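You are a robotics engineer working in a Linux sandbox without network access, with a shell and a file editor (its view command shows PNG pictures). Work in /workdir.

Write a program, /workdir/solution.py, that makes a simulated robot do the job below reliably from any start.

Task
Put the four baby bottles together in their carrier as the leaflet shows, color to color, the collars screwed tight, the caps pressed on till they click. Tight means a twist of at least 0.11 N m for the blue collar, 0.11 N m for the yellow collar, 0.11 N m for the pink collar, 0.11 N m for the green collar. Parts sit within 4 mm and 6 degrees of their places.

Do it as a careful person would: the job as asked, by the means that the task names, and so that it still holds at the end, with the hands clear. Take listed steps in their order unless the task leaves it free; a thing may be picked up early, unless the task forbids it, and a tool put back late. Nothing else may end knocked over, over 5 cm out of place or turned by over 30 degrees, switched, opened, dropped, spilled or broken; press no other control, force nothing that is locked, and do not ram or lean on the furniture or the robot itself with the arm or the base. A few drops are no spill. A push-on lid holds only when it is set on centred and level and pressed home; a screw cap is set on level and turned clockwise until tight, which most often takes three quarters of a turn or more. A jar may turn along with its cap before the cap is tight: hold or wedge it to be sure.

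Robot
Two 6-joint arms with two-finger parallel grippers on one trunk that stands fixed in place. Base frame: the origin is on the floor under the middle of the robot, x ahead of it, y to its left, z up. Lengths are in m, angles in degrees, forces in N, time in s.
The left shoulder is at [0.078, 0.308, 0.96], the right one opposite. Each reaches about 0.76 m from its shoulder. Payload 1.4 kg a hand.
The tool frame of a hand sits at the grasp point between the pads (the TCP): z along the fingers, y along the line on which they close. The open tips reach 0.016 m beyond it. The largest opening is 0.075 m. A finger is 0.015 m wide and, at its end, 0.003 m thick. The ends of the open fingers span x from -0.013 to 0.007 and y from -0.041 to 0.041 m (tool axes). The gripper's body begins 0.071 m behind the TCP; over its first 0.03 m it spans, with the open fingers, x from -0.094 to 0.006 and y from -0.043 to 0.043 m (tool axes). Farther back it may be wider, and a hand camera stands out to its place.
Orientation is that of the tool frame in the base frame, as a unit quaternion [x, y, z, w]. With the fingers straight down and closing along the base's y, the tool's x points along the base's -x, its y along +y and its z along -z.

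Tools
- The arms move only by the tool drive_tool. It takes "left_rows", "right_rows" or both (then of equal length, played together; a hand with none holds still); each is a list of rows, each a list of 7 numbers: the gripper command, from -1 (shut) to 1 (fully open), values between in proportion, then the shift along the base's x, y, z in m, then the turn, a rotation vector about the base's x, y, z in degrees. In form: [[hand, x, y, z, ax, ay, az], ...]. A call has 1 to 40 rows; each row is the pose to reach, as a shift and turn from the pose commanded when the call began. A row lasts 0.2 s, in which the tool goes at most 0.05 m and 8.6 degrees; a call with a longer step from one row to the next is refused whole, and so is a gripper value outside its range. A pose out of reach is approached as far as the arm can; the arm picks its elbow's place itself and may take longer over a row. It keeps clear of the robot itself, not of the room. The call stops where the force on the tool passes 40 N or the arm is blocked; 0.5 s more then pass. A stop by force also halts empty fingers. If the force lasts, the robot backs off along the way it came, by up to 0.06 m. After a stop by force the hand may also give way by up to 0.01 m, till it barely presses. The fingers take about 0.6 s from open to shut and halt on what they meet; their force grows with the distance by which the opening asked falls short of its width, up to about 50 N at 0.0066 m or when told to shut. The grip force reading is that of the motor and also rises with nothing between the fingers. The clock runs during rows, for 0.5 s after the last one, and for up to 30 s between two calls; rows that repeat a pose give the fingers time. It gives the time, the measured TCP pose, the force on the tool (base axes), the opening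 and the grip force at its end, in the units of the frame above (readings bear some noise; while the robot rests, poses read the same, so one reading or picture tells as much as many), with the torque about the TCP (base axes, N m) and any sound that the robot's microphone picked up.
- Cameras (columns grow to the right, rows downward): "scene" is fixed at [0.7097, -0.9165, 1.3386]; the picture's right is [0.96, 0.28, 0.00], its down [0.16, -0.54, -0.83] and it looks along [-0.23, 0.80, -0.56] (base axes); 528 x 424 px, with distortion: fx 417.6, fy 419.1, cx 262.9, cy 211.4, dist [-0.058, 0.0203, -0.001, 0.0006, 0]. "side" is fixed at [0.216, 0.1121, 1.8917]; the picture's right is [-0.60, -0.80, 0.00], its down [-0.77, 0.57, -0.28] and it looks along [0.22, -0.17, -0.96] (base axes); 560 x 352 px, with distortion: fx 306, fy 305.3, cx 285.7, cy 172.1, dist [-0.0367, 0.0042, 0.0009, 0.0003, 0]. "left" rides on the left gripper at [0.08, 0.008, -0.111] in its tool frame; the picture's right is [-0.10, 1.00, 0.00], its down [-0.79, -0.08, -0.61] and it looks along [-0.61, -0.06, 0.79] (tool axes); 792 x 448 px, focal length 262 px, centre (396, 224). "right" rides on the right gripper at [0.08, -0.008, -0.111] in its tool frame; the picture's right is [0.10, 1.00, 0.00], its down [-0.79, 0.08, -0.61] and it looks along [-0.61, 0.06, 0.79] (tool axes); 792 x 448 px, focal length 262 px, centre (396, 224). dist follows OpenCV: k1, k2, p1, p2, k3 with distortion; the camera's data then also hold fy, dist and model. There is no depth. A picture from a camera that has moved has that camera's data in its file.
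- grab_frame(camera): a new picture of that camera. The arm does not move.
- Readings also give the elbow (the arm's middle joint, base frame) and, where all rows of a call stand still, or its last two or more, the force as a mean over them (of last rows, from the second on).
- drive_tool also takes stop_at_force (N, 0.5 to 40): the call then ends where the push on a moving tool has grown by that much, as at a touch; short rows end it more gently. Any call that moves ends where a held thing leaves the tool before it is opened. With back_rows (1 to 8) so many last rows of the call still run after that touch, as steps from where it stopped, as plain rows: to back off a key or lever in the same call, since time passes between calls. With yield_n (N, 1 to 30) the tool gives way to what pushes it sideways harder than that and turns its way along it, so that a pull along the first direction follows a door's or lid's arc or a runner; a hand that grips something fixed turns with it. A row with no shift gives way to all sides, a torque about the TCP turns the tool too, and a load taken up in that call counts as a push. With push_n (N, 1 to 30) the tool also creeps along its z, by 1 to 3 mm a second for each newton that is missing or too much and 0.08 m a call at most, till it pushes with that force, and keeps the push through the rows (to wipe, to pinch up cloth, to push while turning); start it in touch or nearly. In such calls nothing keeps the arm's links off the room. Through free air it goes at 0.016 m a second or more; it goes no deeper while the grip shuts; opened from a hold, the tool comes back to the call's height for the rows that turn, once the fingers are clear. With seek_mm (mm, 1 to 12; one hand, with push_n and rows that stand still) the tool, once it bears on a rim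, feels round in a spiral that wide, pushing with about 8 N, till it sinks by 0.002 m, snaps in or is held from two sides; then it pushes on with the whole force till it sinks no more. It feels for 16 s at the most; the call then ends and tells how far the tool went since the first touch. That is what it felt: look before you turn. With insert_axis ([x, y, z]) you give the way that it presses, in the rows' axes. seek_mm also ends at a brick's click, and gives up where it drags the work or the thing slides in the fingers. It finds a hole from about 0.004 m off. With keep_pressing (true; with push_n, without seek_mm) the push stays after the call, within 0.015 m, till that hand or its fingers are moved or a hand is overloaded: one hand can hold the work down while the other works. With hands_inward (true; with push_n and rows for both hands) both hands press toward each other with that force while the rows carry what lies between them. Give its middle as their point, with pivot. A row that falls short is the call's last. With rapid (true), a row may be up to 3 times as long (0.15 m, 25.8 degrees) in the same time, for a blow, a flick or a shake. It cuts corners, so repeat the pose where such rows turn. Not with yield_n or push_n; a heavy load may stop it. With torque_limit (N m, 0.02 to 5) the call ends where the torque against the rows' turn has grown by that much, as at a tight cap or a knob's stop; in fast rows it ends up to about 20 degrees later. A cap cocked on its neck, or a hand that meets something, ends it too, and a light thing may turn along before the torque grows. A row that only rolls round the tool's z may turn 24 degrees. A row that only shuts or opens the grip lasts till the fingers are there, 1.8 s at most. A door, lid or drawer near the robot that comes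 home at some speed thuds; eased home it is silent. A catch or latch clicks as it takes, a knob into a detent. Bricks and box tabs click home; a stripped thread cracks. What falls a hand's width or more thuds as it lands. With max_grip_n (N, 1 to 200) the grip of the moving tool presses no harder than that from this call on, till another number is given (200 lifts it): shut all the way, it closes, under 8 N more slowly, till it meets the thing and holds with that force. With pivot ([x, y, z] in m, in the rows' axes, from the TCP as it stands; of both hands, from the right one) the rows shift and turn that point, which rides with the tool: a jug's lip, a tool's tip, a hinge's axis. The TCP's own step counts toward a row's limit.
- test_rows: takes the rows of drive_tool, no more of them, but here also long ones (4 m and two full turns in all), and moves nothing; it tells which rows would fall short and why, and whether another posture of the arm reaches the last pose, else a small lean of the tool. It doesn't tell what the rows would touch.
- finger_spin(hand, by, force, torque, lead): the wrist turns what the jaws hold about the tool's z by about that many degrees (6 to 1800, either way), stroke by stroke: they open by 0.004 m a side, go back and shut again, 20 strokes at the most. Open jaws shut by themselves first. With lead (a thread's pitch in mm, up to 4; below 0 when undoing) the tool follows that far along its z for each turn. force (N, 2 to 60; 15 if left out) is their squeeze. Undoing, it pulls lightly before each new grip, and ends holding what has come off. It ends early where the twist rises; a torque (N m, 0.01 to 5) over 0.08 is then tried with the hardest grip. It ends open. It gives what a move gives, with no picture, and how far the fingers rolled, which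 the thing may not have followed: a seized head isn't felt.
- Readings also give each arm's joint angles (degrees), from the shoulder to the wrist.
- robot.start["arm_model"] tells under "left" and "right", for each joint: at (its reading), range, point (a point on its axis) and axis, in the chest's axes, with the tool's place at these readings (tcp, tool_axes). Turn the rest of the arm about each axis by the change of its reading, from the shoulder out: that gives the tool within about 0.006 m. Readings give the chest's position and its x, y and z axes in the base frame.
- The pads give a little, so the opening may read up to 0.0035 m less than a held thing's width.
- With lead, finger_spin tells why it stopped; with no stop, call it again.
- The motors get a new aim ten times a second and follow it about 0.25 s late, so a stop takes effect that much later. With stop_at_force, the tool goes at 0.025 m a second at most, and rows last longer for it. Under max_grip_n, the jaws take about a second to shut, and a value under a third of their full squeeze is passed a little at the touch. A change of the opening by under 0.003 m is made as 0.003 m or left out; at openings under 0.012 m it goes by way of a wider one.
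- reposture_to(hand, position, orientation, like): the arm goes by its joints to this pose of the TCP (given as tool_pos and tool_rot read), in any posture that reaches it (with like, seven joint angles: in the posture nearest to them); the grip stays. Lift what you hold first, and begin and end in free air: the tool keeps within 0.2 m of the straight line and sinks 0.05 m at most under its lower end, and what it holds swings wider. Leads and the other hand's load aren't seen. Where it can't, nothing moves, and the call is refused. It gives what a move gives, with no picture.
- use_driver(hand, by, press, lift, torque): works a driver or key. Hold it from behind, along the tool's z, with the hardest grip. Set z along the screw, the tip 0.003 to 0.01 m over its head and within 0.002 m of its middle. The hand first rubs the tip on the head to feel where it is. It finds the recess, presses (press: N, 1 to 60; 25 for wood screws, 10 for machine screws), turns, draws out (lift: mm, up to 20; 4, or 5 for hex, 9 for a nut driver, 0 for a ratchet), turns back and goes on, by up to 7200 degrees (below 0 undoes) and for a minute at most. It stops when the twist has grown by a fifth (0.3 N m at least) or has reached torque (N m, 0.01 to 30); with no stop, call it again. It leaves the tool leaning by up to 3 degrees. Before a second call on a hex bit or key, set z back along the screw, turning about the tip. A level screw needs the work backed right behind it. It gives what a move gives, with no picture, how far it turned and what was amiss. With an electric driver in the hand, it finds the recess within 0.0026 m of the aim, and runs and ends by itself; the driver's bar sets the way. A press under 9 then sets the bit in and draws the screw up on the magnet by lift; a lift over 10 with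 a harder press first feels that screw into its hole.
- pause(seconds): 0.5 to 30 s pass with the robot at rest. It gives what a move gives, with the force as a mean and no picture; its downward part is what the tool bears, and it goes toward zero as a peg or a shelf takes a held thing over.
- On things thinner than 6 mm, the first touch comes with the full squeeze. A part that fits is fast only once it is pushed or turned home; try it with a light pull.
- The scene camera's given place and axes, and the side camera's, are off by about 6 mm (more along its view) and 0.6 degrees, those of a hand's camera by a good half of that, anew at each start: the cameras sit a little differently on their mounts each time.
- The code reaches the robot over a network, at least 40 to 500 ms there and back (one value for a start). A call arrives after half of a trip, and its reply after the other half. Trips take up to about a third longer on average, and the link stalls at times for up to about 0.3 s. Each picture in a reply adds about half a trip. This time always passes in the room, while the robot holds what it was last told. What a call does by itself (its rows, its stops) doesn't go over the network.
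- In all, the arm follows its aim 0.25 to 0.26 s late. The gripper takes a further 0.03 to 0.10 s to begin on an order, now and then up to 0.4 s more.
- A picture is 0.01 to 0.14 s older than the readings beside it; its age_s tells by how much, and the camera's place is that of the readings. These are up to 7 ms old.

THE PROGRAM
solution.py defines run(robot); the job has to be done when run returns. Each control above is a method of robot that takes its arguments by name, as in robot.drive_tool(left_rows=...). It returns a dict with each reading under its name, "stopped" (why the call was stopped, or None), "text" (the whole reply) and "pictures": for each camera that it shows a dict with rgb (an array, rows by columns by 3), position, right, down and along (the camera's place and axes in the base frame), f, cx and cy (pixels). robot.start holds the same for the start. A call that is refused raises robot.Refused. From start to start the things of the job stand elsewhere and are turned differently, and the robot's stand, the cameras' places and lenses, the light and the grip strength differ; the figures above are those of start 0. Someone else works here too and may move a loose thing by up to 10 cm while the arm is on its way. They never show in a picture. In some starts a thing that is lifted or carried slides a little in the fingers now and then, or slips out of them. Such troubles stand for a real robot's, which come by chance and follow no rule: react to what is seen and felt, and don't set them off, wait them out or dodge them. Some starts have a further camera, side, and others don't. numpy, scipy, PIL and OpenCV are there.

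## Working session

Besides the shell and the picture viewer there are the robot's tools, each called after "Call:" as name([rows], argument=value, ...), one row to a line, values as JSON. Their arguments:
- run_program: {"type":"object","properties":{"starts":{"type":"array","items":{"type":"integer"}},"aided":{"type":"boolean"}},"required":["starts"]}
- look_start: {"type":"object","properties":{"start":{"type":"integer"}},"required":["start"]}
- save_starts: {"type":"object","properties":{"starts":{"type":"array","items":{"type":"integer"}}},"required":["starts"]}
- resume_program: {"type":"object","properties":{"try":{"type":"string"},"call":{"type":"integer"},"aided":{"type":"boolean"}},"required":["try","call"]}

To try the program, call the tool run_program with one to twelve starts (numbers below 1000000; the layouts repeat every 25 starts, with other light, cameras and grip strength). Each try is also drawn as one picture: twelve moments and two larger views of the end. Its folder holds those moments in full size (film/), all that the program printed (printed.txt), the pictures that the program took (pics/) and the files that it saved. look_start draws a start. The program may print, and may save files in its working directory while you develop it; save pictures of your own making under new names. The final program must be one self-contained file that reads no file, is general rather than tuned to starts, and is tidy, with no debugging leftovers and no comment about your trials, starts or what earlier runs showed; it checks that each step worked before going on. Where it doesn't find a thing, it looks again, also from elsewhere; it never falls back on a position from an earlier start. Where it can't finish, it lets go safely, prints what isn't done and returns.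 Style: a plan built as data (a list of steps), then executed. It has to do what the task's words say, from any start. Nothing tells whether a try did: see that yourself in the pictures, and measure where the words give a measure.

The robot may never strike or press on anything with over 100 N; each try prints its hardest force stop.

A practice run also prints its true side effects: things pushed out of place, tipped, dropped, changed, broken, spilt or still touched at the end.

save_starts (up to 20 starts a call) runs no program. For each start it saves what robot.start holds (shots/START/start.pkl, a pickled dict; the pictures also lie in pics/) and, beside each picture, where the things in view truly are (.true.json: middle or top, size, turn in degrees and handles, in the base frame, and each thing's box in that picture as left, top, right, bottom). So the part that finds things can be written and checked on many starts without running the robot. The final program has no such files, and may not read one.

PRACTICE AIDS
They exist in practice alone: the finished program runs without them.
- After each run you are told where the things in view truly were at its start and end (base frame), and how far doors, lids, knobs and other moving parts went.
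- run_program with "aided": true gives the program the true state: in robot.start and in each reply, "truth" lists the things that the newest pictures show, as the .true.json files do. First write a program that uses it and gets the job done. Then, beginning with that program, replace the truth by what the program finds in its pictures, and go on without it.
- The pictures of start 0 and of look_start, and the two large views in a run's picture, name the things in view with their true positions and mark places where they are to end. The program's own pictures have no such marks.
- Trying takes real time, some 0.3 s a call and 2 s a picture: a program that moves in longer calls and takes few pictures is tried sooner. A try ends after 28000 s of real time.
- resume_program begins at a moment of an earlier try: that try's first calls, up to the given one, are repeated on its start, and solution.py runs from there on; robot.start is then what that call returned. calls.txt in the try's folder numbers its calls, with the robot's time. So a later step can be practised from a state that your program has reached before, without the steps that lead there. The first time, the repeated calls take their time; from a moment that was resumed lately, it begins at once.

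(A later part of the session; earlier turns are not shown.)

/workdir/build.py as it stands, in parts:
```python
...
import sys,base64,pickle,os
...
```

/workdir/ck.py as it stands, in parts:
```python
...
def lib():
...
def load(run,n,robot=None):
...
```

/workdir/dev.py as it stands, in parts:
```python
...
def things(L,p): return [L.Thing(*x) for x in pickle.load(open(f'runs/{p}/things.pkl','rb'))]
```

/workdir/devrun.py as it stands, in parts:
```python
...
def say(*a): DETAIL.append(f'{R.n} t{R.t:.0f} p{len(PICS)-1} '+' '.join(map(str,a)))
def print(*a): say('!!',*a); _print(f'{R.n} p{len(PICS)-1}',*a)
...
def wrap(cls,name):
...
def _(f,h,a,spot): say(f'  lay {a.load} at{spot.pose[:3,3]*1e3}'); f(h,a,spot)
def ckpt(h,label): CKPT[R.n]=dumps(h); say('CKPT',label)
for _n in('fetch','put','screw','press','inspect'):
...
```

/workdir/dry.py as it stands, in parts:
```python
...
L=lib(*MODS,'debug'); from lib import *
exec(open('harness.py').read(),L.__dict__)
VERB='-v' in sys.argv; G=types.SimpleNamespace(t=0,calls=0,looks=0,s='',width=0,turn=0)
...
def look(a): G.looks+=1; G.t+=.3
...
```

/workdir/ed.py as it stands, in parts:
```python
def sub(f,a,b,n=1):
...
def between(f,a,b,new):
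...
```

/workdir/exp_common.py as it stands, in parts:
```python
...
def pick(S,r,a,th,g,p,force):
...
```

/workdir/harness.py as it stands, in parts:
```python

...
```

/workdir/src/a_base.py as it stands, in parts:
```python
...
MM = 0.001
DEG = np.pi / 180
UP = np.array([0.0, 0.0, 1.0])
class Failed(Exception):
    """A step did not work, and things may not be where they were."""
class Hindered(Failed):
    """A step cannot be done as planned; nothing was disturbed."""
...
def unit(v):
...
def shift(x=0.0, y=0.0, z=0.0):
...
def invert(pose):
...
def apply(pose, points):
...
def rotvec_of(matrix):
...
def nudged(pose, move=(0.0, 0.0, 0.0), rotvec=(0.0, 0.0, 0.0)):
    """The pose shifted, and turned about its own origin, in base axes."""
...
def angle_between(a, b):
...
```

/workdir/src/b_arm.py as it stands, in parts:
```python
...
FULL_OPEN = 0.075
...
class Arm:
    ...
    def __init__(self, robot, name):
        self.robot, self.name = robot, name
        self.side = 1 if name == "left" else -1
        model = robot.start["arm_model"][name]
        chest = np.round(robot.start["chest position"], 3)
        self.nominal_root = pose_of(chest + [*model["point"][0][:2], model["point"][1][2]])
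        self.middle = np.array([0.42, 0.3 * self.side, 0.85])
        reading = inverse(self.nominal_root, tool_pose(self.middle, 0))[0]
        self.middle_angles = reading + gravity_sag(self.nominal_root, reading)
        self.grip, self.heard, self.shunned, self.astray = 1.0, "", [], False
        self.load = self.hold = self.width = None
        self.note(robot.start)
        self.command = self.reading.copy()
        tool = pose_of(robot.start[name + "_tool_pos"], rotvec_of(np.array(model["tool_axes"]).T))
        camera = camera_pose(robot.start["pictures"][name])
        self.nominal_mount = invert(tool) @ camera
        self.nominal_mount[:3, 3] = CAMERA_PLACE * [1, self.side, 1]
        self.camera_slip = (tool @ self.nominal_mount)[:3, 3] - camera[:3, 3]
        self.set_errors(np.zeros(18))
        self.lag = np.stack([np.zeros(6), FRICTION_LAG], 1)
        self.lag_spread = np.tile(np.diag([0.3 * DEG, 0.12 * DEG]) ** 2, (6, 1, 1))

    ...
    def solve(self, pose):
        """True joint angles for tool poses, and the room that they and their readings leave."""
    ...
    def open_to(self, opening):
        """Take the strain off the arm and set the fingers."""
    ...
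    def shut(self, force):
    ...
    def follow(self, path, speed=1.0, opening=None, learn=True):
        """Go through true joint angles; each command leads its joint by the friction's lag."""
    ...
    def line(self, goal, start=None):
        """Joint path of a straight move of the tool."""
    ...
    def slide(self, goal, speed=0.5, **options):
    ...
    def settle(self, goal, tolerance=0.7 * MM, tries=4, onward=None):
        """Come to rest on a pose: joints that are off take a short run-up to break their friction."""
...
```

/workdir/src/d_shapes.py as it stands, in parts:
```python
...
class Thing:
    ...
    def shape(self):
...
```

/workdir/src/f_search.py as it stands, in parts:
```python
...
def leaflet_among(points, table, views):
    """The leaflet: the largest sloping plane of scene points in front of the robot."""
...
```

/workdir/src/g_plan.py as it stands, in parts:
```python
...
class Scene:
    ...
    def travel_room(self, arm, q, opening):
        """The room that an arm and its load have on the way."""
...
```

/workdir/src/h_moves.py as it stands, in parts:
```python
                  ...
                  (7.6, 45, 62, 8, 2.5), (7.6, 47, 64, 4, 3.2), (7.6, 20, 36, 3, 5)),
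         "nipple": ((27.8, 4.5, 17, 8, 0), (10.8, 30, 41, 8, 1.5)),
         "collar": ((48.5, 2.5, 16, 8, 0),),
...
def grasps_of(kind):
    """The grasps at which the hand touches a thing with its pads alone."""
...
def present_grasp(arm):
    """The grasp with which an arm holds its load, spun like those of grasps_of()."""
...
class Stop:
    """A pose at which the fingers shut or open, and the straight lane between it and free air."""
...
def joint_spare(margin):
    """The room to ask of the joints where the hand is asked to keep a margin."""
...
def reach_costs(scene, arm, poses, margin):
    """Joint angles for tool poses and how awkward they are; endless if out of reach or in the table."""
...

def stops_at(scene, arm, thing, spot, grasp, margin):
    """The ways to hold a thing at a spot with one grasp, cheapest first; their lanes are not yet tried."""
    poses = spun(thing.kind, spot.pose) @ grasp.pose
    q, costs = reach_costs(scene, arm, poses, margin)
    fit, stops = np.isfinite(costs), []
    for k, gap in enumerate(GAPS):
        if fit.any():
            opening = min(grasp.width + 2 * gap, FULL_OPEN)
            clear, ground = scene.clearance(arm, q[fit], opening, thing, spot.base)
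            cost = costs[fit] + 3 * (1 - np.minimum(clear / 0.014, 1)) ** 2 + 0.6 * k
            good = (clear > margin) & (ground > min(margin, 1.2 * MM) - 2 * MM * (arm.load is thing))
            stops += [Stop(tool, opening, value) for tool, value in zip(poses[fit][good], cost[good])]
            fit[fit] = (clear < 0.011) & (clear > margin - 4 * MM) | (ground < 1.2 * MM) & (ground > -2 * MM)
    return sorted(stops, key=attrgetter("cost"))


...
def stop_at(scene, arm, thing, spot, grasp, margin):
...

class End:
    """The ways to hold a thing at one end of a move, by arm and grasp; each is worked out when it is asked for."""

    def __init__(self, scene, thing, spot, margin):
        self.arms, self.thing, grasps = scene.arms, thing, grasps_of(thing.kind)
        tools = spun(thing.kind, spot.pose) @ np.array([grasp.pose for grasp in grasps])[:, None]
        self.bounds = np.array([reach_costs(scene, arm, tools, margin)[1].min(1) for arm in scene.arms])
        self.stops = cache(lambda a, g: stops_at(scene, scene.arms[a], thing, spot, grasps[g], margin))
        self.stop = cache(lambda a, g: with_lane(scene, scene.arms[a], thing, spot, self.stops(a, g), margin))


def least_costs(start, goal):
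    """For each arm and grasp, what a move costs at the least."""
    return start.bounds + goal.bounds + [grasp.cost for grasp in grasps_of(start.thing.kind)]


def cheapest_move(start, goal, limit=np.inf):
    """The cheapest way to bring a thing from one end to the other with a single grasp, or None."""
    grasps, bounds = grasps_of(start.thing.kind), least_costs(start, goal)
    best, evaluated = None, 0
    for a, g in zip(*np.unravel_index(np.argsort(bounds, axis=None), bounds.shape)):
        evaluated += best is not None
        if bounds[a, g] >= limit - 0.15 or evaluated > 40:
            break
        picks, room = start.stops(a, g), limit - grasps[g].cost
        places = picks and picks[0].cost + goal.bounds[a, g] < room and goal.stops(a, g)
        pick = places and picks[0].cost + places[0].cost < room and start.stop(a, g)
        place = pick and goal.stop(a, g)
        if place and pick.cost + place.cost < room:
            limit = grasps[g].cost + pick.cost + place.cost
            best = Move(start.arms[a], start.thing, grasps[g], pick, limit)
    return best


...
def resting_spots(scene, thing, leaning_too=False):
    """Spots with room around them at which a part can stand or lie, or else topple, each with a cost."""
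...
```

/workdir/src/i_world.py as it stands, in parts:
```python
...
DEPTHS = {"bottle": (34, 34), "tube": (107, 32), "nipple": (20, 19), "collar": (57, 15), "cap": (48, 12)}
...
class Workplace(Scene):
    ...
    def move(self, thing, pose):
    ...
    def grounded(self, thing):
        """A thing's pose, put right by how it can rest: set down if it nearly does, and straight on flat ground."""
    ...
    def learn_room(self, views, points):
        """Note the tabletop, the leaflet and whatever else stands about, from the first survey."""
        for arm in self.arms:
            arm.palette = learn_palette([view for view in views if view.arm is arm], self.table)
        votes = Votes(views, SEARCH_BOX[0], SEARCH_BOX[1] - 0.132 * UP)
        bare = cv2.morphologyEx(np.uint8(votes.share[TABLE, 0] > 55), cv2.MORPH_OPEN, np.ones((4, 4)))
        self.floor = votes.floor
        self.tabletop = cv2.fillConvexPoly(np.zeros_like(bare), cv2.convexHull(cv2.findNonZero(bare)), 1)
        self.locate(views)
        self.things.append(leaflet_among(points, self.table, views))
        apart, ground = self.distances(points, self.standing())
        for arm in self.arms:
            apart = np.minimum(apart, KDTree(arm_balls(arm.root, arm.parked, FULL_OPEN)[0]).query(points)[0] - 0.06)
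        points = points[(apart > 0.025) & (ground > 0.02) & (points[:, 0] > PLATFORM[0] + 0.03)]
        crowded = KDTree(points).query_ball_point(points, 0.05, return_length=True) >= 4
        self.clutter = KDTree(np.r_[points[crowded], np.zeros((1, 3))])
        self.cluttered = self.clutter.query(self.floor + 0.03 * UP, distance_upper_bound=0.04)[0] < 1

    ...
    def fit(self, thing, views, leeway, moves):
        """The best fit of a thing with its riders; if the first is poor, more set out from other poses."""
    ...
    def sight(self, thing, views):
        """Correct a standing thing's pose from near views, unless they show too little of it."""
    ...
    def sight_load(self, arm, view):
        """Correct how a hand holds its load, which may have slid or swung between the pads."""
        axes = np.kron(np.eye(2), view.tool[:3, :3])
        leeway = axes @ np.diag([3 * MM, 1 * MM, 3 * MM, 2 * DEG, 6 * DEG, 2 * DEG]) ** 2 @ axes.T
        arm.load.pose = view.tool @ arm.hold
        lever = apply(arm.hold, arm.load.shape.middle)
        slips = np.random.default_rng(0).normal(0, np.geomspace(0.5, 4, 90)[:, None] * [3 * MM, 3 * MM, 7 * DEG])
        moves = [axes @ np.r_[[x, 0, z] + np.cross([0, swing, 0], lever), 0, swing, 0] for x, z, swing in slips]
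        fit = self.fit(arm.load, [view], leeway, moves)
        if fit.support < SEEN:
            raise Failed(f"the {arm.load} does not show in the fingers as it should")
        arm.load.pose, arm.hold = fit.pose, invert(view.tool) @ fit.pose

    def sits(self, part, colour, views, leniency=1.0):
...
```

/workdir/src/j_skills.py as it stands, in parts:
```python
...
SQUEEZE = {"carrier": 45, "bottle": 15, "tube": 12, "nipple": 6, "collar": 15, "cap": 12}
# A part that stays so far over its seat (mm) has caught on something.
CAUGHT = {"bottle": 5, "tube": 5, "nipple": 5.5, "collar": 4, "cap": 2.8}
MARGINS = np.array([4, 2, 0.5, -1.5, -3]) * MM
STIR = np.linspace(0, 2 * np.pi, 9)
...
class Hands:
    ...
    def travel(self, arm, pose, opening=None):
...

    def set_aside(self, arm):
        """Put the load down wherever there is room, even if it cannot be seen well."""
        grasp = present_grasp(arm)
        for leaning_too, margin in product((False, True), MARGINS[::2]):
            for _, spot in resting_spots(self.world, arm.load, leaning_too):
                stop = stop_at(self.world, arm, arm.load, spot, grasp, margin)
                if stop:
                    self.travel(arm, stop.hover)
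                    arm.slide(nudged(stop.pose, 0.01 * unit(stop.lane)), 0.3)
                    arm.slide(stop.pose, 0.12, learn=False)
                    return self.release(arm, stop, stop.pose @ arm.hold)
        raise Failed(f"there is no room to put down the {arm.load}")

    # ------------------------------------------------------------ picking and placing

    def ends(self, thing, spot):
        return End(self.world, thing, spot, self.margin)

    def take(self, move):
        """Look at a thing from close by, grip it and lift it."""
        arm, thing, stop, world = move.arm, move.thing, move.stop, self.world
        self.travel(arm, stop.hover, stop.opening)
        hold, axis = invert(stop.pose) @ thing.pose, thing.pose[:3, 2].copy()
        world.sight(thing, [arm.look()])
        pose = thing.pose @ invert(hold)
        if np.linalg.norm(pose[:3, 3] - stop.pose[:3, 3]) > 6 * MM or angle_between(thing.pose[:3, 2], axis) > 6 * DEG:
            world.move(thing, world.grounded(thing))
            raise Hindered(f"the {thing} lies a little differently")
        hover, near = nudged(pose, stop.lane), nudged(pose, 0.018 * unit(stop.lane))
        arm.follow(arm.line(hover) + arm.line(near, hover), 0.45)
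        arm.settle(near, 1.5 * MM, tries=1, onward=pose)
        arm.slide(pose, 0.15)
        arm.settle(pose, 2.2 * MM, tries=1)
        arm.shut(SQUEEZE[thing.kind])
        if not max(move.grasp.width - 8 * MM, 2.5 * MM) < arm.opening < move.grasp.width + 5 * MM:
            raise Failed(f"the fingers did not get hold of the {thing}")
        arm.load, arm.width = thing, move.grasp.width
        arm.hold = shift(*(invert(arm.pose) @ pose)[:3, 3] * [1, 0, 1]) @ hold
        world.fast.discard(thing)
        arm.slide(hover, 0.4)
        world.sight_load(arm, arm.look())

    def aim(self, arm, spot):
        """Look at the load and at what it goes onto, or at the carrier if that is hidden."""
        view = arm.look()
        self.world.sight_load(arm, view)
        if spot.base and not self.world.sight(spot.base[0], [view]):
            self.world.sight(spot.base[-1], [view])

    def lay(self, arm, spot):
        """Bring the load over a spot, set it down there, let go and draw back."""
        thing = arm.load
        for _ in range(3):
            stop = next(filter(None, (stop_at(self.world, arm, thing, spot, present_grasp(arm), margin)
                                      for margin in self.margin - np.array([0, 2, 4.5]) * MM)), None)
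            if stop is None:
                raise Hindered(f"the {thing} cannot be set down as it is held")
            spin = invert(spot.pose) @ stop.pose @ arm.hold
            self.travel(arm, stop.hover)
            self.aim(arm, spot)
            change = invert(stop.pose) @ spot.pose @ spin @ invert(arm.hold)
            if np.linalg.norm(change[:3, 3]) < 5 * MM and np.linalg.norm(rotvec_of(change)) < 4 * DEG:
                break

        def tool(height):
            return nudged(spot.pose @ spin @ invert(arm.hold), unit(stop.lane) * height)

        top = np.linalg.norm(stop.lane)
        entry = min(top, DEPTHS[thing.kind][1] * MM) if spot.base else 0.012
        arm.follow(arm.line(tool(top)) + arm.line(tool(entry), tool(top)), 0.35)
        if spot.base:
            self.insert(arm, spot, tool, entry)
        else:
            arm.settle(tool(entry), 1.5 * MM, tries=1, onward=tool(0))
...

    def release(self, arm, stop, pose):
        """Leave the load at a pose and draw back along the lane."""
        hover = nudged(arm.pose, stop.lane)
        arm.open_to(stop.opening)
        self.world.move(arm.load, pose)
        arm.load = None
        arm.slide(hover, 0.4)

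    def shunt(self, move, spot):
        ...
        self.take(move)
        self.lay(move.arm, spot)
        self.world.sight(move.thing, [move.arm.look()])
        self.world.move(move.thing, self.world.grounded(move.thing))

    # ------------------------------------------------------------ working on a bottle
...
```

```bash
cd /workdir && cp -r src bak/src_029 && cat ed.py && cat > p1.py <<'E'
from ed import *
f='src/h_moves.py'
sub(f,'''"nipple": ((27.8, 4.5, 17, 8, 0), (10.8, 30, 41, 8, 1.5)),''','''"nipple": ((27.8, 6.5, 17, 8, 0), (10.8, 30, 41, 8, 1.5), (10.8, 30, 41, 4, 2.2)),''')
sub(f,'''def stops_at(scene, arm, thing, spot, grasp, margin):''','''def holding_costs(scene, arm, spot, poses, margin):
    """Like reach_costs() at a spot; on a base, the arm has to reach the top of the way in as well."""
    q, costs = reach_costs(scene, arm, poses, margin)
    if spot.base:
        room = arm.solve(shift(*spot.pose[:3, 2] * (spot.depth + 7 * MM)) @ poses)[1]
        costs += np.where(room > joint_spare(margin), 1.5 * (1 - np.minimum(room / (7 * DEG), 1)) ** 2, np.inf)
    return q, costs


def stops_at(scene, arm, thing, spot, grasp, margin):''')
sub(f,'''    q, costs = reach_costs(scene, arm, poses, margin)
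    fit, stops''','''    q, costs = holding_costs(scene, arm, spot, poses, margin)
    fit, stops''')
sub(f,'''        self.bounds = np.array([reach_costs(scene, arm, tools, margin)[1].min(1) for arm in scene.arms])
''','''        self.bounds = np.array([holding_costs(scene, arm, spot, tools, margin)[1].min(1) for arm in scene.arms])
        self.fees = [grasp.cost + 4 * squashes(thing.kind, spot.pose, grasp) for grasp in grasps]
''')
sub(f,'''class End:''','''def squashes(kind, pose, grasp):
    """A nipple gives in a grip on its dome unless it stands flat on its mouth."""
    return kind == "nipple" and grasp.width > 20 * MM and pose[2, 2] < np.cos(3 * DEG)


class End:''')
sub(f,'''start.bounds + goal.bounds + [grasp.cost for grasp in grasps_of(start.thing.kind)]''','''start.bounds + goal.bounds + start.fees''')
sub(f,'''limit - grasps[g].cost''','''limit - start.fees[g]''')
sub(f,'''limit = grasps[g].cost + pick.cost''','''limit = start.fees[g] + pick.cost''')

f='src/j_skills.py'
sub(f,'"tube": 5, "nipple": 5.5','"tube": 14, "nipple": 5.5')
between(f,'''    def set_aside(self, arm):''','''    # ------------------------------------------------------------ picking and placing''','''    def set_aside(self, arm):
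        """Put the load down wherever there is room, even if it cannot be seen well; failing that, straight below."""
        grasp = present_grasp(arm)
        for leaning_too, margin in product((False, True), MARGINS[::2]):
            for _, spot in resting_spots(self.world, arm.load, leaning_too):
                if stop := stop_at(self.world, arm, arm.load, spot, grasp, margin):
                    with suppress(Hindered):
                        self.travel(arm, stop.hover)
                        arm.slide(nudged(stop.pose, 0.01 * unit(stop.lane)), 0.3)
                        arm.slide(stop.pose, 0.12, learn=False)
                        return self.release(arm, stop, stop.pose @ arm.hold)
        q, room = arm.solve(shift(z=-np.arange(0, 0.4, 0.004)) @ arm.pose)
        free = np.logical_and.accumulate((room > 0) & (self.world.travel_room(arm, q, arm.opening) > 0))
        arm.follow(q[:max(free.sum(), 1)], 0.3)
        self.release(arm, Stop(arm.pose, min(arm.width + 0.016, FULL_OPEN), 0, 0.03 * UP), arm.pose @ arm.hold)

''')
between(f,'''        arm.shut(SQUEEZE[thing.kind])
        if not max(''','''    def release(self''','''        arm.shut(SQUEEZE[thing.kind])
        least = max(move.grasp.width - 7.5 * MM, 2.5 * MM)
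        if not least * (0.5 if thing.kind == "nipple" else 1) < arm.opening < move.grasp.width + 5 * MM:
            arm.open_to(stop.opening)
            arm.slide(hover, 0.4)
            self.see_resting(arm, thing)
            raise Hindered(f"the fingers did not get hold of the {thing}")
        arm.load, arm.width = thing, move.grasp.width
        arm.hold = arm.first_hold = shift(*(invert(arm.pose) @ pose)[:3, 3] * [1, 0, 1]) @ hold
        world.fast.discard(thing)
        arm.slide(hover, 0.4)
        if thing.kind == "nipple" and 3 * MM < arm.opening < 0.82 * arm.width:
            raise Failed(f"the {thing} is squashed in the fingers")
        world.sight_load(arm, arm.look())

    def see_resting(self, arm, thing):
        self.world.sight(thing, [arm.look()])
        self.world.move(thing, self.world.grounded(thing))

    def aim(self, arm, spot):
        """Look at the load and at what it goes onto, or at the carrier if that is hidden."""
        view = arm.look()
        self.world.sight_load(arm, view)
        if spot.base and not self.world.sight(spot.base[0], [view]):
            self.world.sight(spot.base[-1], [view])

    def line_up(self, arm, spot):
        """Bring the load over a spot; returns the stop there and the load's turn about its axis."""
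        for _ in range(3):
            stop = next(filter(None, (stop_at(self.world, arm, arm.load, spot, present_grasp(arm), margin)
                                      for margin in self.margin - np.array([0, 2, 4.5]) * MM)), None)
            if stop is None:
                raise Hindered(f"the {arm.load} cannot be set down as it is held")
            spin = invert(spot.pose) @ stop.pose @ arm.hold
            self.travel(arm, stop.hover)
            self.aim(arm, spot)
            change = invert(stop.pose) @ spot.pose @ spin @ invert(arm.hold)
            if np.linalg.norm(change[:3, 3]) < 5 * MM and np.linalg.norm(rotvec_of(change)) < 4 * DEG:
                break
        return stop, spin

    def lay(self, arm, spot):
        """Set the load down at a spot and let go. The camera is least sure of depth, so new tries vary that."""
        def tool(height):
            beside = farther * unit(np.cross(stop.pose[:3, 1], UP))
            return nudged(spot.pose @ spin @ invert(arm.hold), unit(stop.lane) * height + beside)

        for farther in np.array([0, 1.8, -1.8, 0]) * MM:
            stop, spin = self.line_up(arm, spot)
            top = np.linalg.norm(stop.lane)
            entry = min(top, DEPTHS[arm.load.kind][1] * MM) if spot.base else 0.012
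            arm.follow(arm.line(tool(top)) + arm.line(tool(entry), tool(top)), 0.35)
            if not spot.base:
                arm.settle(tool(entry), 1.5 * MM, tries=1, onward=tool(0))
                arm.slide(tool(-2 * MM), 0.12, learn=False)
            if not spot.base or self.insert(arm, spot, tool, entry):
                return self.release(arm, stop, spot.pose @ spin)
            arm.slide(nudged(arm.pose, stop.lane), 0.3, learn=False)
            self.aim(arm, spot)
        raise Failed(f"the {arm.load} does not go onto its seat")

    def insert(self, arm, spot, tool, entry):
        """Lower the load onto its seat, stirring it a little where it catches; returns whether it got there."""
        def miss():
            pose = invert(spot.pose) @ arm.pose @ arm.hold
            return pose[2, 3] / MM, np.hypot(*pose[:2, 3]) / MM, angle_between(pose[:3, 2], UP) / DEG

        kind = arm.load.kind
        self.aim(arm, spot)
        arm.settle(tool(entry), tries=2, onward=tool(0))
        arm.slide(tool(-4 * MM), 0.12, learn=False)
        for radius in (1.5 * MM, 3 * MM):
            rise, aside, _ = miss()
            if rise > 2.2 and aside < 10:
                circle = shift(*radius * np.array([np.cos(STIR), np.sin(STIR)])) @ tool(-5 * MM)
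                arm.follow(arm.solve(np.r_[circle, [tool(-5 * MM)]])[0], 0.04, learn=False)
        if miss()[0] > CAUGHT[kind]:
            return False
        if kind == "tube":
            return True
        with suppress(Failed):
            self.aim(arm, spot)
        rise, aside, tilt = miss()
        return rise < CAUGHT[kind] + 3 and aside < 5 and tilt < 10

''')
sub(f,'''        self.world.sight(move.thing, [move.arm.look()])
        self.world.move(move.thing, self.world.grounded(move.thing))
''','''        self.see_resting(move.arm, move.thing)
''')
f='src/b_arm.py'
sub(f,'self.load = self.hold = self.width = None','self.load = self.hold = self.first_hold = self.width = None')
f='src/i_world.py'
sub(f,'''        arm.load.pose, arm.hold = fit.pose, invert(view.tool) @ fit.pose
''','''        seen, expected = (apply(pose, arm.load.shape.middle) for pose in (fit.pose, view.tool @ arm.first_hold))
        ray = unit(seen - view.eye)
        depth = (expected - seen) @ ray
        arm.load.pose = nudged(fit.pose, 0.6 * ray * depth / (1 + (depth / (4.5 * MM)) ** 4))
        arm.hold = invert(view.tool) @ arm.load.pose
''')
sub(f,'''"""Correct how a hand holds its load, which may have slid or swung between the pads."""''','''"""Correct how a hand holds its load, which may have slid or swung between the pads.

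        A small change along the camera's ray is as likely the picture's error, and is taken only in part."""''')
sub(f,'''        self.things.append(leaflet_among(points, self.table, views))
''','''        self.things = [thing for thing in self.things if thing.kind != "leaflet"]
        self.things.append(leaflet_among(points, self.table, views))
''')
f='harness.py'
sub(f,'''def ckpt(h,label)''','''@wrap(Hands,'insert')
def _(f,h,a,spot,*r):
    o=f(h,a,spot,*r); m=invert(spot.pose)@a.pose@a.hold
    say(f'   inserted {a.load.kind} {o} rise{m[2,3]*1e3:.1f} aside{np.hypot(*m[:2,3])*1e3:.1f} tilt{angle_between(m[:3,2],UP)/DEG:.1f}'); return o
def ckpt(h,label)''')
E
python p1.py && python - <<'E'
from ck import *
from lib import *
for g in grasps_of('nipple'): print(f"{g.width*1e3:.0f}/{np.arctan2(g.pose[0,2],-g.pose[2,2])/DEG:.0f}/{g.cost:.1f}",end=' ')
E
echo; (OMP_NUM_THREADS=1 python dry.py 0 1 3 6 8 9 10 11 > tmp/d1.txt 2>&1 &) ; OMP_NUM_THREADS=1 timeout 560 python dry.py 16 17 22 23 24 26 >tmp/d2.txt 2>&1; cat tmp/d1.txt tmp/d2.txt
```

```text
def sub(f,a,b,n=1):
    s=open(f'src/{f}.py').read(); assert s.count(a)>=1,(f,a); assert n==0 or s.count(a)==n,(f,a,s.count(a)); open(f'src/{f}.py','w').write(s.replace(a,b))
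def between(f,a,b,new):
    s=open(f'src/{f}.py').read(); i=s.index(a); j=s.index(b,i) if b else len(s); open(f'src/{f}.py','w').write(s[:i]+new+s[j:])

L16 cpu11 t1182 calls435 looks127:  [ carL0.5 ->0.33,0.01 t0] botL1.1/60° botL0.0 botL0.0 botL0.1/23° tubL0.0 tubL0.7/45° tubR2.8/-22°/w36 [ tubL2.9/98°/w36 ->0.34,0.29 t82] tubL0.4/38° nipR0.1 nipR0.0 nipR0.1/23° nipR0.8/-38° colR0.1/23° SL246/0 colR1.0/-22° SL240/0 colR0.1/23° SL234/0 colR0.0 SR234/0 capR0.2/23° capR0.4/38° capR0.0 capR0.0 !!All four bottles are put together.!!
L21 cpu9 t1146 calls423 looks123:  [ carL0.6 ->0.36,0.03 t0] botL0.1 botL0.4/38° botL4.6/75° botL0.1 tubL0.6/38° tubL1.9/68° tubL5.0/-60° tubL6.1/-82°/w36 nipR0.0 nipR0.0 nipR0.1 nipR0.3/38° colR0.0 SR240/0 colR0.0 SR240/0 colR0.1/23° SL240/0 colR0.3/38° SL240/0 capR0.0 capR0.1 capR0.1/23° capR0.3/38° !!All four bottles are put together.!!
L1 cpu13 t1203 calls442 looks131:  [ carL0.5 ->0.31,-0.03 t0] botL0.2/23° [ botL2.1/135° ->0.47,0.05 t90] botR0.9/-38° botL2.0/68° botL0.0 tubL0.8/52° tubR0.9/-38° tubR1.1/-30° [ tubL5.5/-75°/w8 ->0.34,0.24 t82] tubL0.4/38° nipR0.0 nipR0.0 nipR0.5/45° nipR1.0/-30° colR0.0 SR240/0 colR0.0 SR240/0 colR0.1 SL240/0 colR0.1 SL246/0 capR0.0 capR0.1 capR0.0 capR0.1 !!All four bottles are put together.!!
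L4 cpu17 t1230 calls459 looks131:  [ carR0.5 ->0.36,-0.04 t0] botL2.3/68°/w37 botL0.0 botL1.9/60° botL0.4/38° tubR1.4/60° tubL6.0/-22° [ tubL3.2/-105°/w36 ->0.37,0.35 t82] tubR0.9/-38° [ tubL7.4/105°/w8 ->0.32,0.25 t82] tubL0.5/45° nipR0.0 nipR0.0 nipR0.0 nipR0.0 colR0.0 SL240/0 colR0.0 SL240/0 colR0.1 SR234/0 colR0.0 SR234/0 capR0.0 capR0.1 capR0.0 capR0.0 !!All four bottles are put together.!!
L6 cpu12 t1173 calls430 looks127:  [ carR0.5 ->0.37,-0.04 t0] botL0.7/52° botL0.3/30° botL0.1 botL0.2/30° tubL0.5/38° tubL0.7/45° tubL1.8/75° [ tubL3.5/-90°/w36 ->0.42,0.24 t82] tubL0.6/45° nipR0.1 nipR0.0 nipR0.4/30° nipR1.0/60° colR0.1 SL240/0 colR0.0 SL240/0 colR0.9/60° SR240/0 colR0.0 SR240/0 capR0.1/23° capR0.2/30° capR0.0 capR0.3/23° !!All four bottles are put together.!!
L7 cpu11 t1136 calls420 looks123:  botL0.0 botL0.1 botL0.9/45° botR0.7/52° tubR1.3/-45° tubL0.4/38° tubL3.8/-60°/w36 [ tubL5.4/113°/w8 ->0.30,0.22 t82] tubL0.7/52° nipR0.0 nipR0.0 nipR0.0 nipR0.4/38° colR0.0 SL240/0 colR1.8/-38° SR240/0 colR0.1 SR240/0 colR0.6 SR240/0 capR0.0 capR0.0 capR0.0 capR0.0 !!All four bottles are put together.!!
L14 cpu12 t1169 calls435 looks127:  [ carR0.5 ->0.36,-0.10 t0] botL0.0 botL0.0 botL0.2/23° botR0.4/38° tubL0.1 tubL2.3/90° tubR2.9/-60° [ tubL5.6/-105°/w8 ->0.40,0.30 t82] tubR1.0/-38° nipR0.0 nipR0.0 nipR0.0 nipR0.3 colR0.0 SL234/8 colR4.4/-38° SR240/0 colR0.0 SR240/0 colR0.1 SR240/0 capR0.0 capR0.1/23° capR0.0 capR0.0 !!All four bottles are put together.!!
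L15 cpu17 t1216 calls446 looks131:  [ carR0.5 ->0.36,0.04 t0] botL0.0 botL0.0 botL0.0 botL0.0 tubL0.5/45° tubL0.5/38° [ tubL2.6/-67°/w36 ->0.57,0.03 t82] tubL0.9/45° [ tubR4.1/-105°/w36 ->0.48,0.00 t82] tubR2.6/82° nipR0.0 nipR0.1 nipR0.7/45° nipL1.3/-45° colR0.0 SR240/0 colR0.0 SL234/0 colR0.2/23° SL240/0 colR0.4/38° SL240/0 capR0.0 capR0.0 capR0.2/23° capR0.4/38° !!All four bottles are put together.!!
L22 cpu11 t1167 calls432 looks127:  [ carR0.5 ->0.32,-0.03 t0] botL0.1/23° botL0.1/23° botL1.8/68° botL0.0 tubL0.3/38° tubR0.9/-38° tubR5.7/75° [ tubL3.4/-38°/w8 ->0.50,-0.20 t82] tubR0.8/52° nipR0.0 nipR0.0 nipR0.1 nipR0.7/52° colR0.0 SR246/0 colR0.0 SR240/0 colR0.1/23° SL240/0 colR0.1 SL240/0 capR0.0 capR0.2/30° capR0.0 capR0.1 !!All four bottles are put together.!!
L23 cpu14 t1214 calls448 looks131:  [ carR0.5 ->0.33,-0.03 t0] botL0.0 [ botL2.1/128° ->0.49,0.02 t90] botR0.9/45° botL2.5/75°/w37 botL1.5/60°/w37 tubL0.0 tubL1.3/68° tubR2.0/-38° [ tubL7.3/128°/w8 ->0.33,0.26 t82] tubL0.5/45° nipR0.2/23° nipR0.0 nipR0.0 nipR0.1 colR0.1/23° SL240/0 colR1.5/-38° SL240/0 colR0.0 SR240/0 colR0.0 SR246/0 capR0.1/23° capR0.1 capR0.0 capR0.0 !!All four bottles are put together.!!
L24 cpu13 t1170 calls437 looks127:  [ carR0.5 ->0.39,-0.11 t0] botL0.9/52° botL0.3/38° botL1.4/60° botL0.0 tubL1.4/75° tubL0.7/52° tubL2.1/-60° [ tubL4.0/-90°/w36 ->0.39,0.19 t82] tubL0.5/38° nipR0.0 nipR0.0 nipR0.0 nipR0.2/30° colR0.8/52° SR240/0 colR0.0 SR240/0 colR0.2/30° SR240/0 colR0.0 SL240/0 capR0.0 capR0.3/38° capR0.0 capR0.0 !!All four bottles are put together.!!
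L1 cpu16 t1205 calls443 looks131:  [ carL0.5 ->0.31,-0.03 t0] botL0.2/23° [ botL2.1/135° ->0.47,0.05 t90] botR0.9/-38° botL1.9/68° botL0.0 tubL0.8/52° tubR0.9/-38° tubR1.1/-30° [ tubL5.6/-75°/w8 ->0.34,0.24 t82] tubL0.4/38° nipR0.0 nipR0.0 nipR0.5/45° nipR0.8/-38° colR0.0 SR240/0 colR0.0 SR240/0 colR0.1 SL240/0 colR0.1 SL246/0 capR0.0 capR0.1 capR0.0 capR0.1 !!All four bottles are put together.!!Traceback (most recent call last):
  File "/workdir/p1.py", line 3, in <module>
    sub(f,'''"nipple": ((27.8, 4.5, 17, 8, 0), (10.8, 30, 41, 8, 1.5)),''','''"nipple": ((27.8, 6.5, 17, 8, 0), (10.8, 30, 41, 8, 1.5), (10.8, 30, 41, 4, 2.2)),''')
    ~~~^^^^^^^^^^^^^^^^^^^^^^^^^^^^^^^^^^^^^^^^^^^^^^^^^^^^^^^^^^^^^^^^^^^^^^^^^^^^^^^^^^^^^^^^^^^^^^^^^^^^^^^^^^^^^^^^^^^^^^^^^^^^^^^^^^^^^^^^^^^^^^^^^^^^^^^^^^^^^
  File "/workdir/ed.py", line 2, in sub
    s=open(f'src/{f}.py').read(); assert s.count(a)>=1,(f,a); assert n==0 or s.count(a)==n,(f,a,s.count(a)); open(f'src/{f}.py','w').write(s.replace(a,b))
      ~~~~^^^^^^^^^^^^^^^
FileNotFoundError: [Errno 2] No such file or directory: 'src/src/h_moves.py.py'
```

```bash
cd /workdir && sed -i "s#f='src/\([a-z_]*\)\.py'#f='\1'#; s#f='harness.py'#f='../harness'#" p1.py && python p1.py && python - <<'E'
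from ck import *
from lib import *
for g in grasps_of('nipple'): print(f"{g.width*1e3:.0f}/{np.arctan2(g.pose[0,2],-g.pose[2,2])/DEG:.0f}/{g.cost:.1f}",end=' ')
E
echo; (OMP_NUM_THREADS=1 python dry.py 0 1 3 6 8 9 10 11 > tmp/d1.txt 2>&1 &) ; OMP_NUM_THREADS=1 timeout 560 python dry.py 16 17 22 23 24 26 >tmp/d2.txt 2>&1; sleep 20; cat tmp/d1.txt tmp/d2.txt | sed 's/!!All four bottles are put together.!!/OK/; s/ S[LR]2[0-9]*\/0//g'
```

```text
L16 cpu15 t1185 calls434 looks143:  [ carL0.5 ->0.33,0.01 t0] botL1.1/60° botL0.0 botL0.0 botL0.1/23° tubL0.0 tubL0.7/45° tubR2.8/-22°/w36 [ tubL2.9/98°/w36 ->0.34,0.29 t82] tubL0.4/38° nipR0.1/23° nipR0.0 nipR0.1/23° nipR2.2/-30°/w11 colR0.1/23° colR1.0/-22° colR0.1/23° colR0.0 capR0.2/23° capR0.4/38° capR0.0 capR0.0 OK
L21 cpu11 t1149 calls423 looks139:  [ carL0.6 ->0.36,0.03 t0] botL0.1 botL0.4/38° botL4.6/75° botL0.1 tubL0.6/38° tubL1.9/68° tubL5.3/-60° tubL6.3/-82°/w36 nipR0.0 nipR0.0 nipR0.2 nipR0.3/38° colR0.0 colR0.0 colR0.1/23° colR0.3/38° capR0.0 capR0.1 capR0.1/23° capR0.3/38° OK
L1 cpu19 t1215 calls444 looks147:  [ carL0.5 ->0.31,-0.03 t0] botL0.2/23° [ botL2.1/135° ->0.47,0.05 t90] botR0.9/-38° botL2.0/68° botL0.0 tubL0.8/52° tubR0.9/-38° tubR1.1/-30° [ tubL5.5/-75°/w8 ->0.34,0.24 t82] tubL0.4/38° nipR0.0 nipR0.0 nipR2.1/-22°/w11 nipR2.1/45°/w11 colR0.0 colR0.0 colR0.1 colR0.1 capR0.0 capR0.1 capR0.0 capR0.1 OK
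L4 cpu23 t1229 calls455 looks147:  [ carR0.5 ->0.36,-0.04 t0] botL2.3/68°/w37 botL0.0 botL1.9/60° botL0.4/38° tubR1.4/60° tubL6.0/-22° [ tubL3.2/-105°/w36 ->0.37,0.35 t82] tubR0.9/-38° [ tubL7.4/105°/w8 ->0.32,0.25 t82] tubL0.5/45° nipR0.0 nipR0.0 nipR0.0 nipR0.0 colR0.0 colR0.0 colR0.1 colR0.0 capR0.0 capR0.1 capR0.0 capR0.0 OK
L6 cpu17 t1172 calls431 looks143:  [ carR0.5 ->0.37,-0.04 t0] botL0.7/52° botL0.3/30° botL0.1 botL0.2/30° tubL0.5/38° tubL0.7/45° tubL1.8/75° [ tubL3.4/-90°/w36 ->0.44,0.35 t82] tubR0.9/-38° nipR0.1 nipR1.6/w11 nipR1.8/30°/w11 nipR2.5/60°/w11 colR0.1/23° colR0.0 colR0.9/60° colR0.0 capR0.1/23° capR0.2/30° capR0.0 capR0.3/23° OK
L7 cpu15 t1139 calls421 looks139:  botL0.0 botL0.1 botL0.9/45° botR0.7/52° tubR1.3/-45° tubL0.4/38° tubL3.8/-60°/w36 [ tubL5.4/113°/w8 ->0.30,0.22 t82] tubL0.7/52° nipR0.0 nipR0.0 nipR0.0 nipR1.9/38°/w11 colR0.1 colR1.8/-38° colR0.1 colR0.6 capR0.1 capR0.0 capR0.0 capR0.0 OK
L8 cpu13 t1181 calls429 looks139:  botL0.0 botL0.1 botL0.0 botL0.0 tubL0.8/52° tubL0.9/60° tubL2.1/75° [ tubL3.3/-105°/w36 ->0.26,0.18 t82] tubL1.4/75° nipR0.0 nipR0.1/23° nipL0.1/23° nipR1.4/52° colR0.0 colR0.2/23° colR0.4/38° colL0.3/38° capR0.0 capR0.2/23° capR0.5/38° capR2.0/60° OK
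L0.6 ->0.34,0.09 t0] botL0.0 botL0.1 botL4.2/68° botL0.0 tubL0.0 tubL1.6/-60° [ tubL3.5/-90°/w36 ->0.49,0.07 t82] tubL0.7/45° [ tubL4.7/113°/w8 ->0.49,0.18 t82] tubR1.0/-38° nipL0.1 nipR0.1/23° nipR0.0 nipR0.0 colL0.4/38° colR0.2/23° colR0.1 colR0.0 capR0.5/38° capR0.1/23° capR0.1 capR0.1 OK
L14 cpu16 t1173 calls435 looks143:  [ carR0.5 ->0.36,-0.10 t0] botL0.0 botL0.0 botL0.2/30° botR0.4/38° tubL0.1 tubL2.3/90° tubR2.9/-60° [ tubL5.6/-105°/w8 ->0.40,0.30 t82] tubR1.0/-38° nipR0.0 nipR0.0 nipR0.0 nipR1.9/w11 colR0.0 SL234/8 colR4.5/-38° colR0.0 colR0.1 capR0.0 capR0.1/23° capR0.0 capR0.0 OK
L15 cpu22 t1218 calls446 looks147:  [ carR0.5 ->0.36,0.04 t0] botL0.0 botL0.0 botL0.0 botL0.0 tubL0.5/45° tubL0.5/38° [ tubL2.6/-67°/w36 ->0.52,-0.05 t82] tubL0.8/45° [ tubR4.1/-105°/w36 ->0.48,0.00 t82] tubR2.6/82° nipR0.0 nipR0.1 nipR2.2/52°/w11 nipL2.4/-30°/w11 colR0.0 colR0.0 colR0.2/23° colR0.4/38° capR0.0 capR0.0 capR0.2/23° capR0.4/38° OK
L22 cpu17 t1171 calls432 looks143:  [ carR0.5 ->0.32,-0.03 t0] botL0.1/23° botL0.1/23° botL1.8/68° botL0.0 tubL0.3/38° tubR0.9/-38° tubR5.7/75° [ tubL3.4/-38°/w8 ->0.50,-0.20 t82] tubR0.8/52° nipR0.0 nipR0.0 nipR0.1 nipR2.2/52°/w11 colR0.0 colR0.0 colR0.1/23° colR0.1 capR0.0 capR0.2/30° capR0.0 capR0.1 OK
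L23 cpu17 t1218 calls449 looks147:  [ carR0.5 ->0.33,-0.03 t0] botL0.0 [ botL2.1/128° ->0.49,0.02 t90] botR0.9/45° botL2.5/75°/w37 botL1.5/60°/w37 tubL0.1 tubL1.3/68° tubR2.0/-38° [ tubL7.3/128°/w8 ->0.33,0.26 t82] tubL0.5/45° nipR0.2/23° nipR0.0 nipR0.0 nipR1.6/w11 colR0.1/23° colR1.5/-38° colR0.0 colR0.0 capR0.2/23° capR0.1 capR0.0 capR0.0 OK
L24 cpu16 t1175 calls436 looks143:  [ carR0.5 ->0.39,-0.11 t0] botL0.9/52° botL0.3/38° botL1.4/60° botL0.0 tubL1.4/75° tubL0.7/52° tubL2.1/-60° [ tubL4.0/-90°/w36 ->0.39,0.19 t82] tubL0.5/38° nipR0.0 nipR0.0 nipR0.0 nipR0.2/30° colR0.8/52° colR0.0 colR0.2/30° colR0.0 capR0.0 capR0.3/38° capR0.0 capR0.0 OK
L1 cpu19 t1217 calls445 looks147:  [ carL0.5 ->0.31,-0.03 t0] botL0.2/23° [ botL2.1/135° ->0.47,0.05 t90] botR0.9/-38° botL1.9/68° botL0.0 tubL0.8/52° tubR0.9/-38° tubR1.1/-30° [ tubL5.6/-75°/w8 ->0.34,0.24 t82] tubL0.4/38° nipR0.0 nipR0.0 nipR2.1/-22°/w11 nipR2.1/45°/w11 colR0.0 colR0.0 colR0.1 colR0.1 capR0.0 capR0.1 capR0.0 capR0.1 OKTraceback (most recent call last):
  File "/workdir/p1.py", line 159, in <module>
    sub(f,'''def ckpt(h,label)''','''@wrap(Hands,'insert')
    ~~~^^^^^^^^^^^^^^^^^^^^^^^^^^^^^^^^^^^^^^^^^^^^^^^^^^^
    def _(f,h,a,spot,*r):
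    ^^^^^^^^^^^^^^^^^^^^^
        o=f(h,a,spot,*r); m=invert(spot.pose)@a.pose@a.hold
        ^^^^^^^^^^^^^^^^^^^^^^^^^^^^^^^^^^^^^^^^^^^^^^^^^^^
        say(f'   inserted {a.load.kind} {o} rise{m[2,3]*1e3:.1f} aside{np.hypot(*m[:2,3])*1e3:.1f} tilt{angle_between(m[:3,2],UP)/DEG:.1f}'); return o
        ^^^^^^^^^^^^^^^^^^^^^^^^^^^^^^^^^^^^^^^^^^^^^^^^^^^^^^^^^^^^^^^^^^^^^^^^^^^^^^^^^^^^^^^^^^^^^^^^^^^^^^^^^^^^^^^^^^^^^^^^^^^^^^^^^^^^^^^^^^^^^^
    def ckpt(h,label)''')
    ^^^^^^^^^^^^^^^^^^^^^
  File "/workdir/ed.py", line 2, in sub
    s=open(f'src/{f}.py').read(); assert s.count(a)>=1,(f,a); assert n==0 or s.count(a)==n,(f,a,s.count(a)); open(f'src/{f}.py','w').write(s.replace(a,b))
                                         ^^^^^^^^^^^^^
AssertionError: ('../harness', 'def ckpt(h,label)')
```

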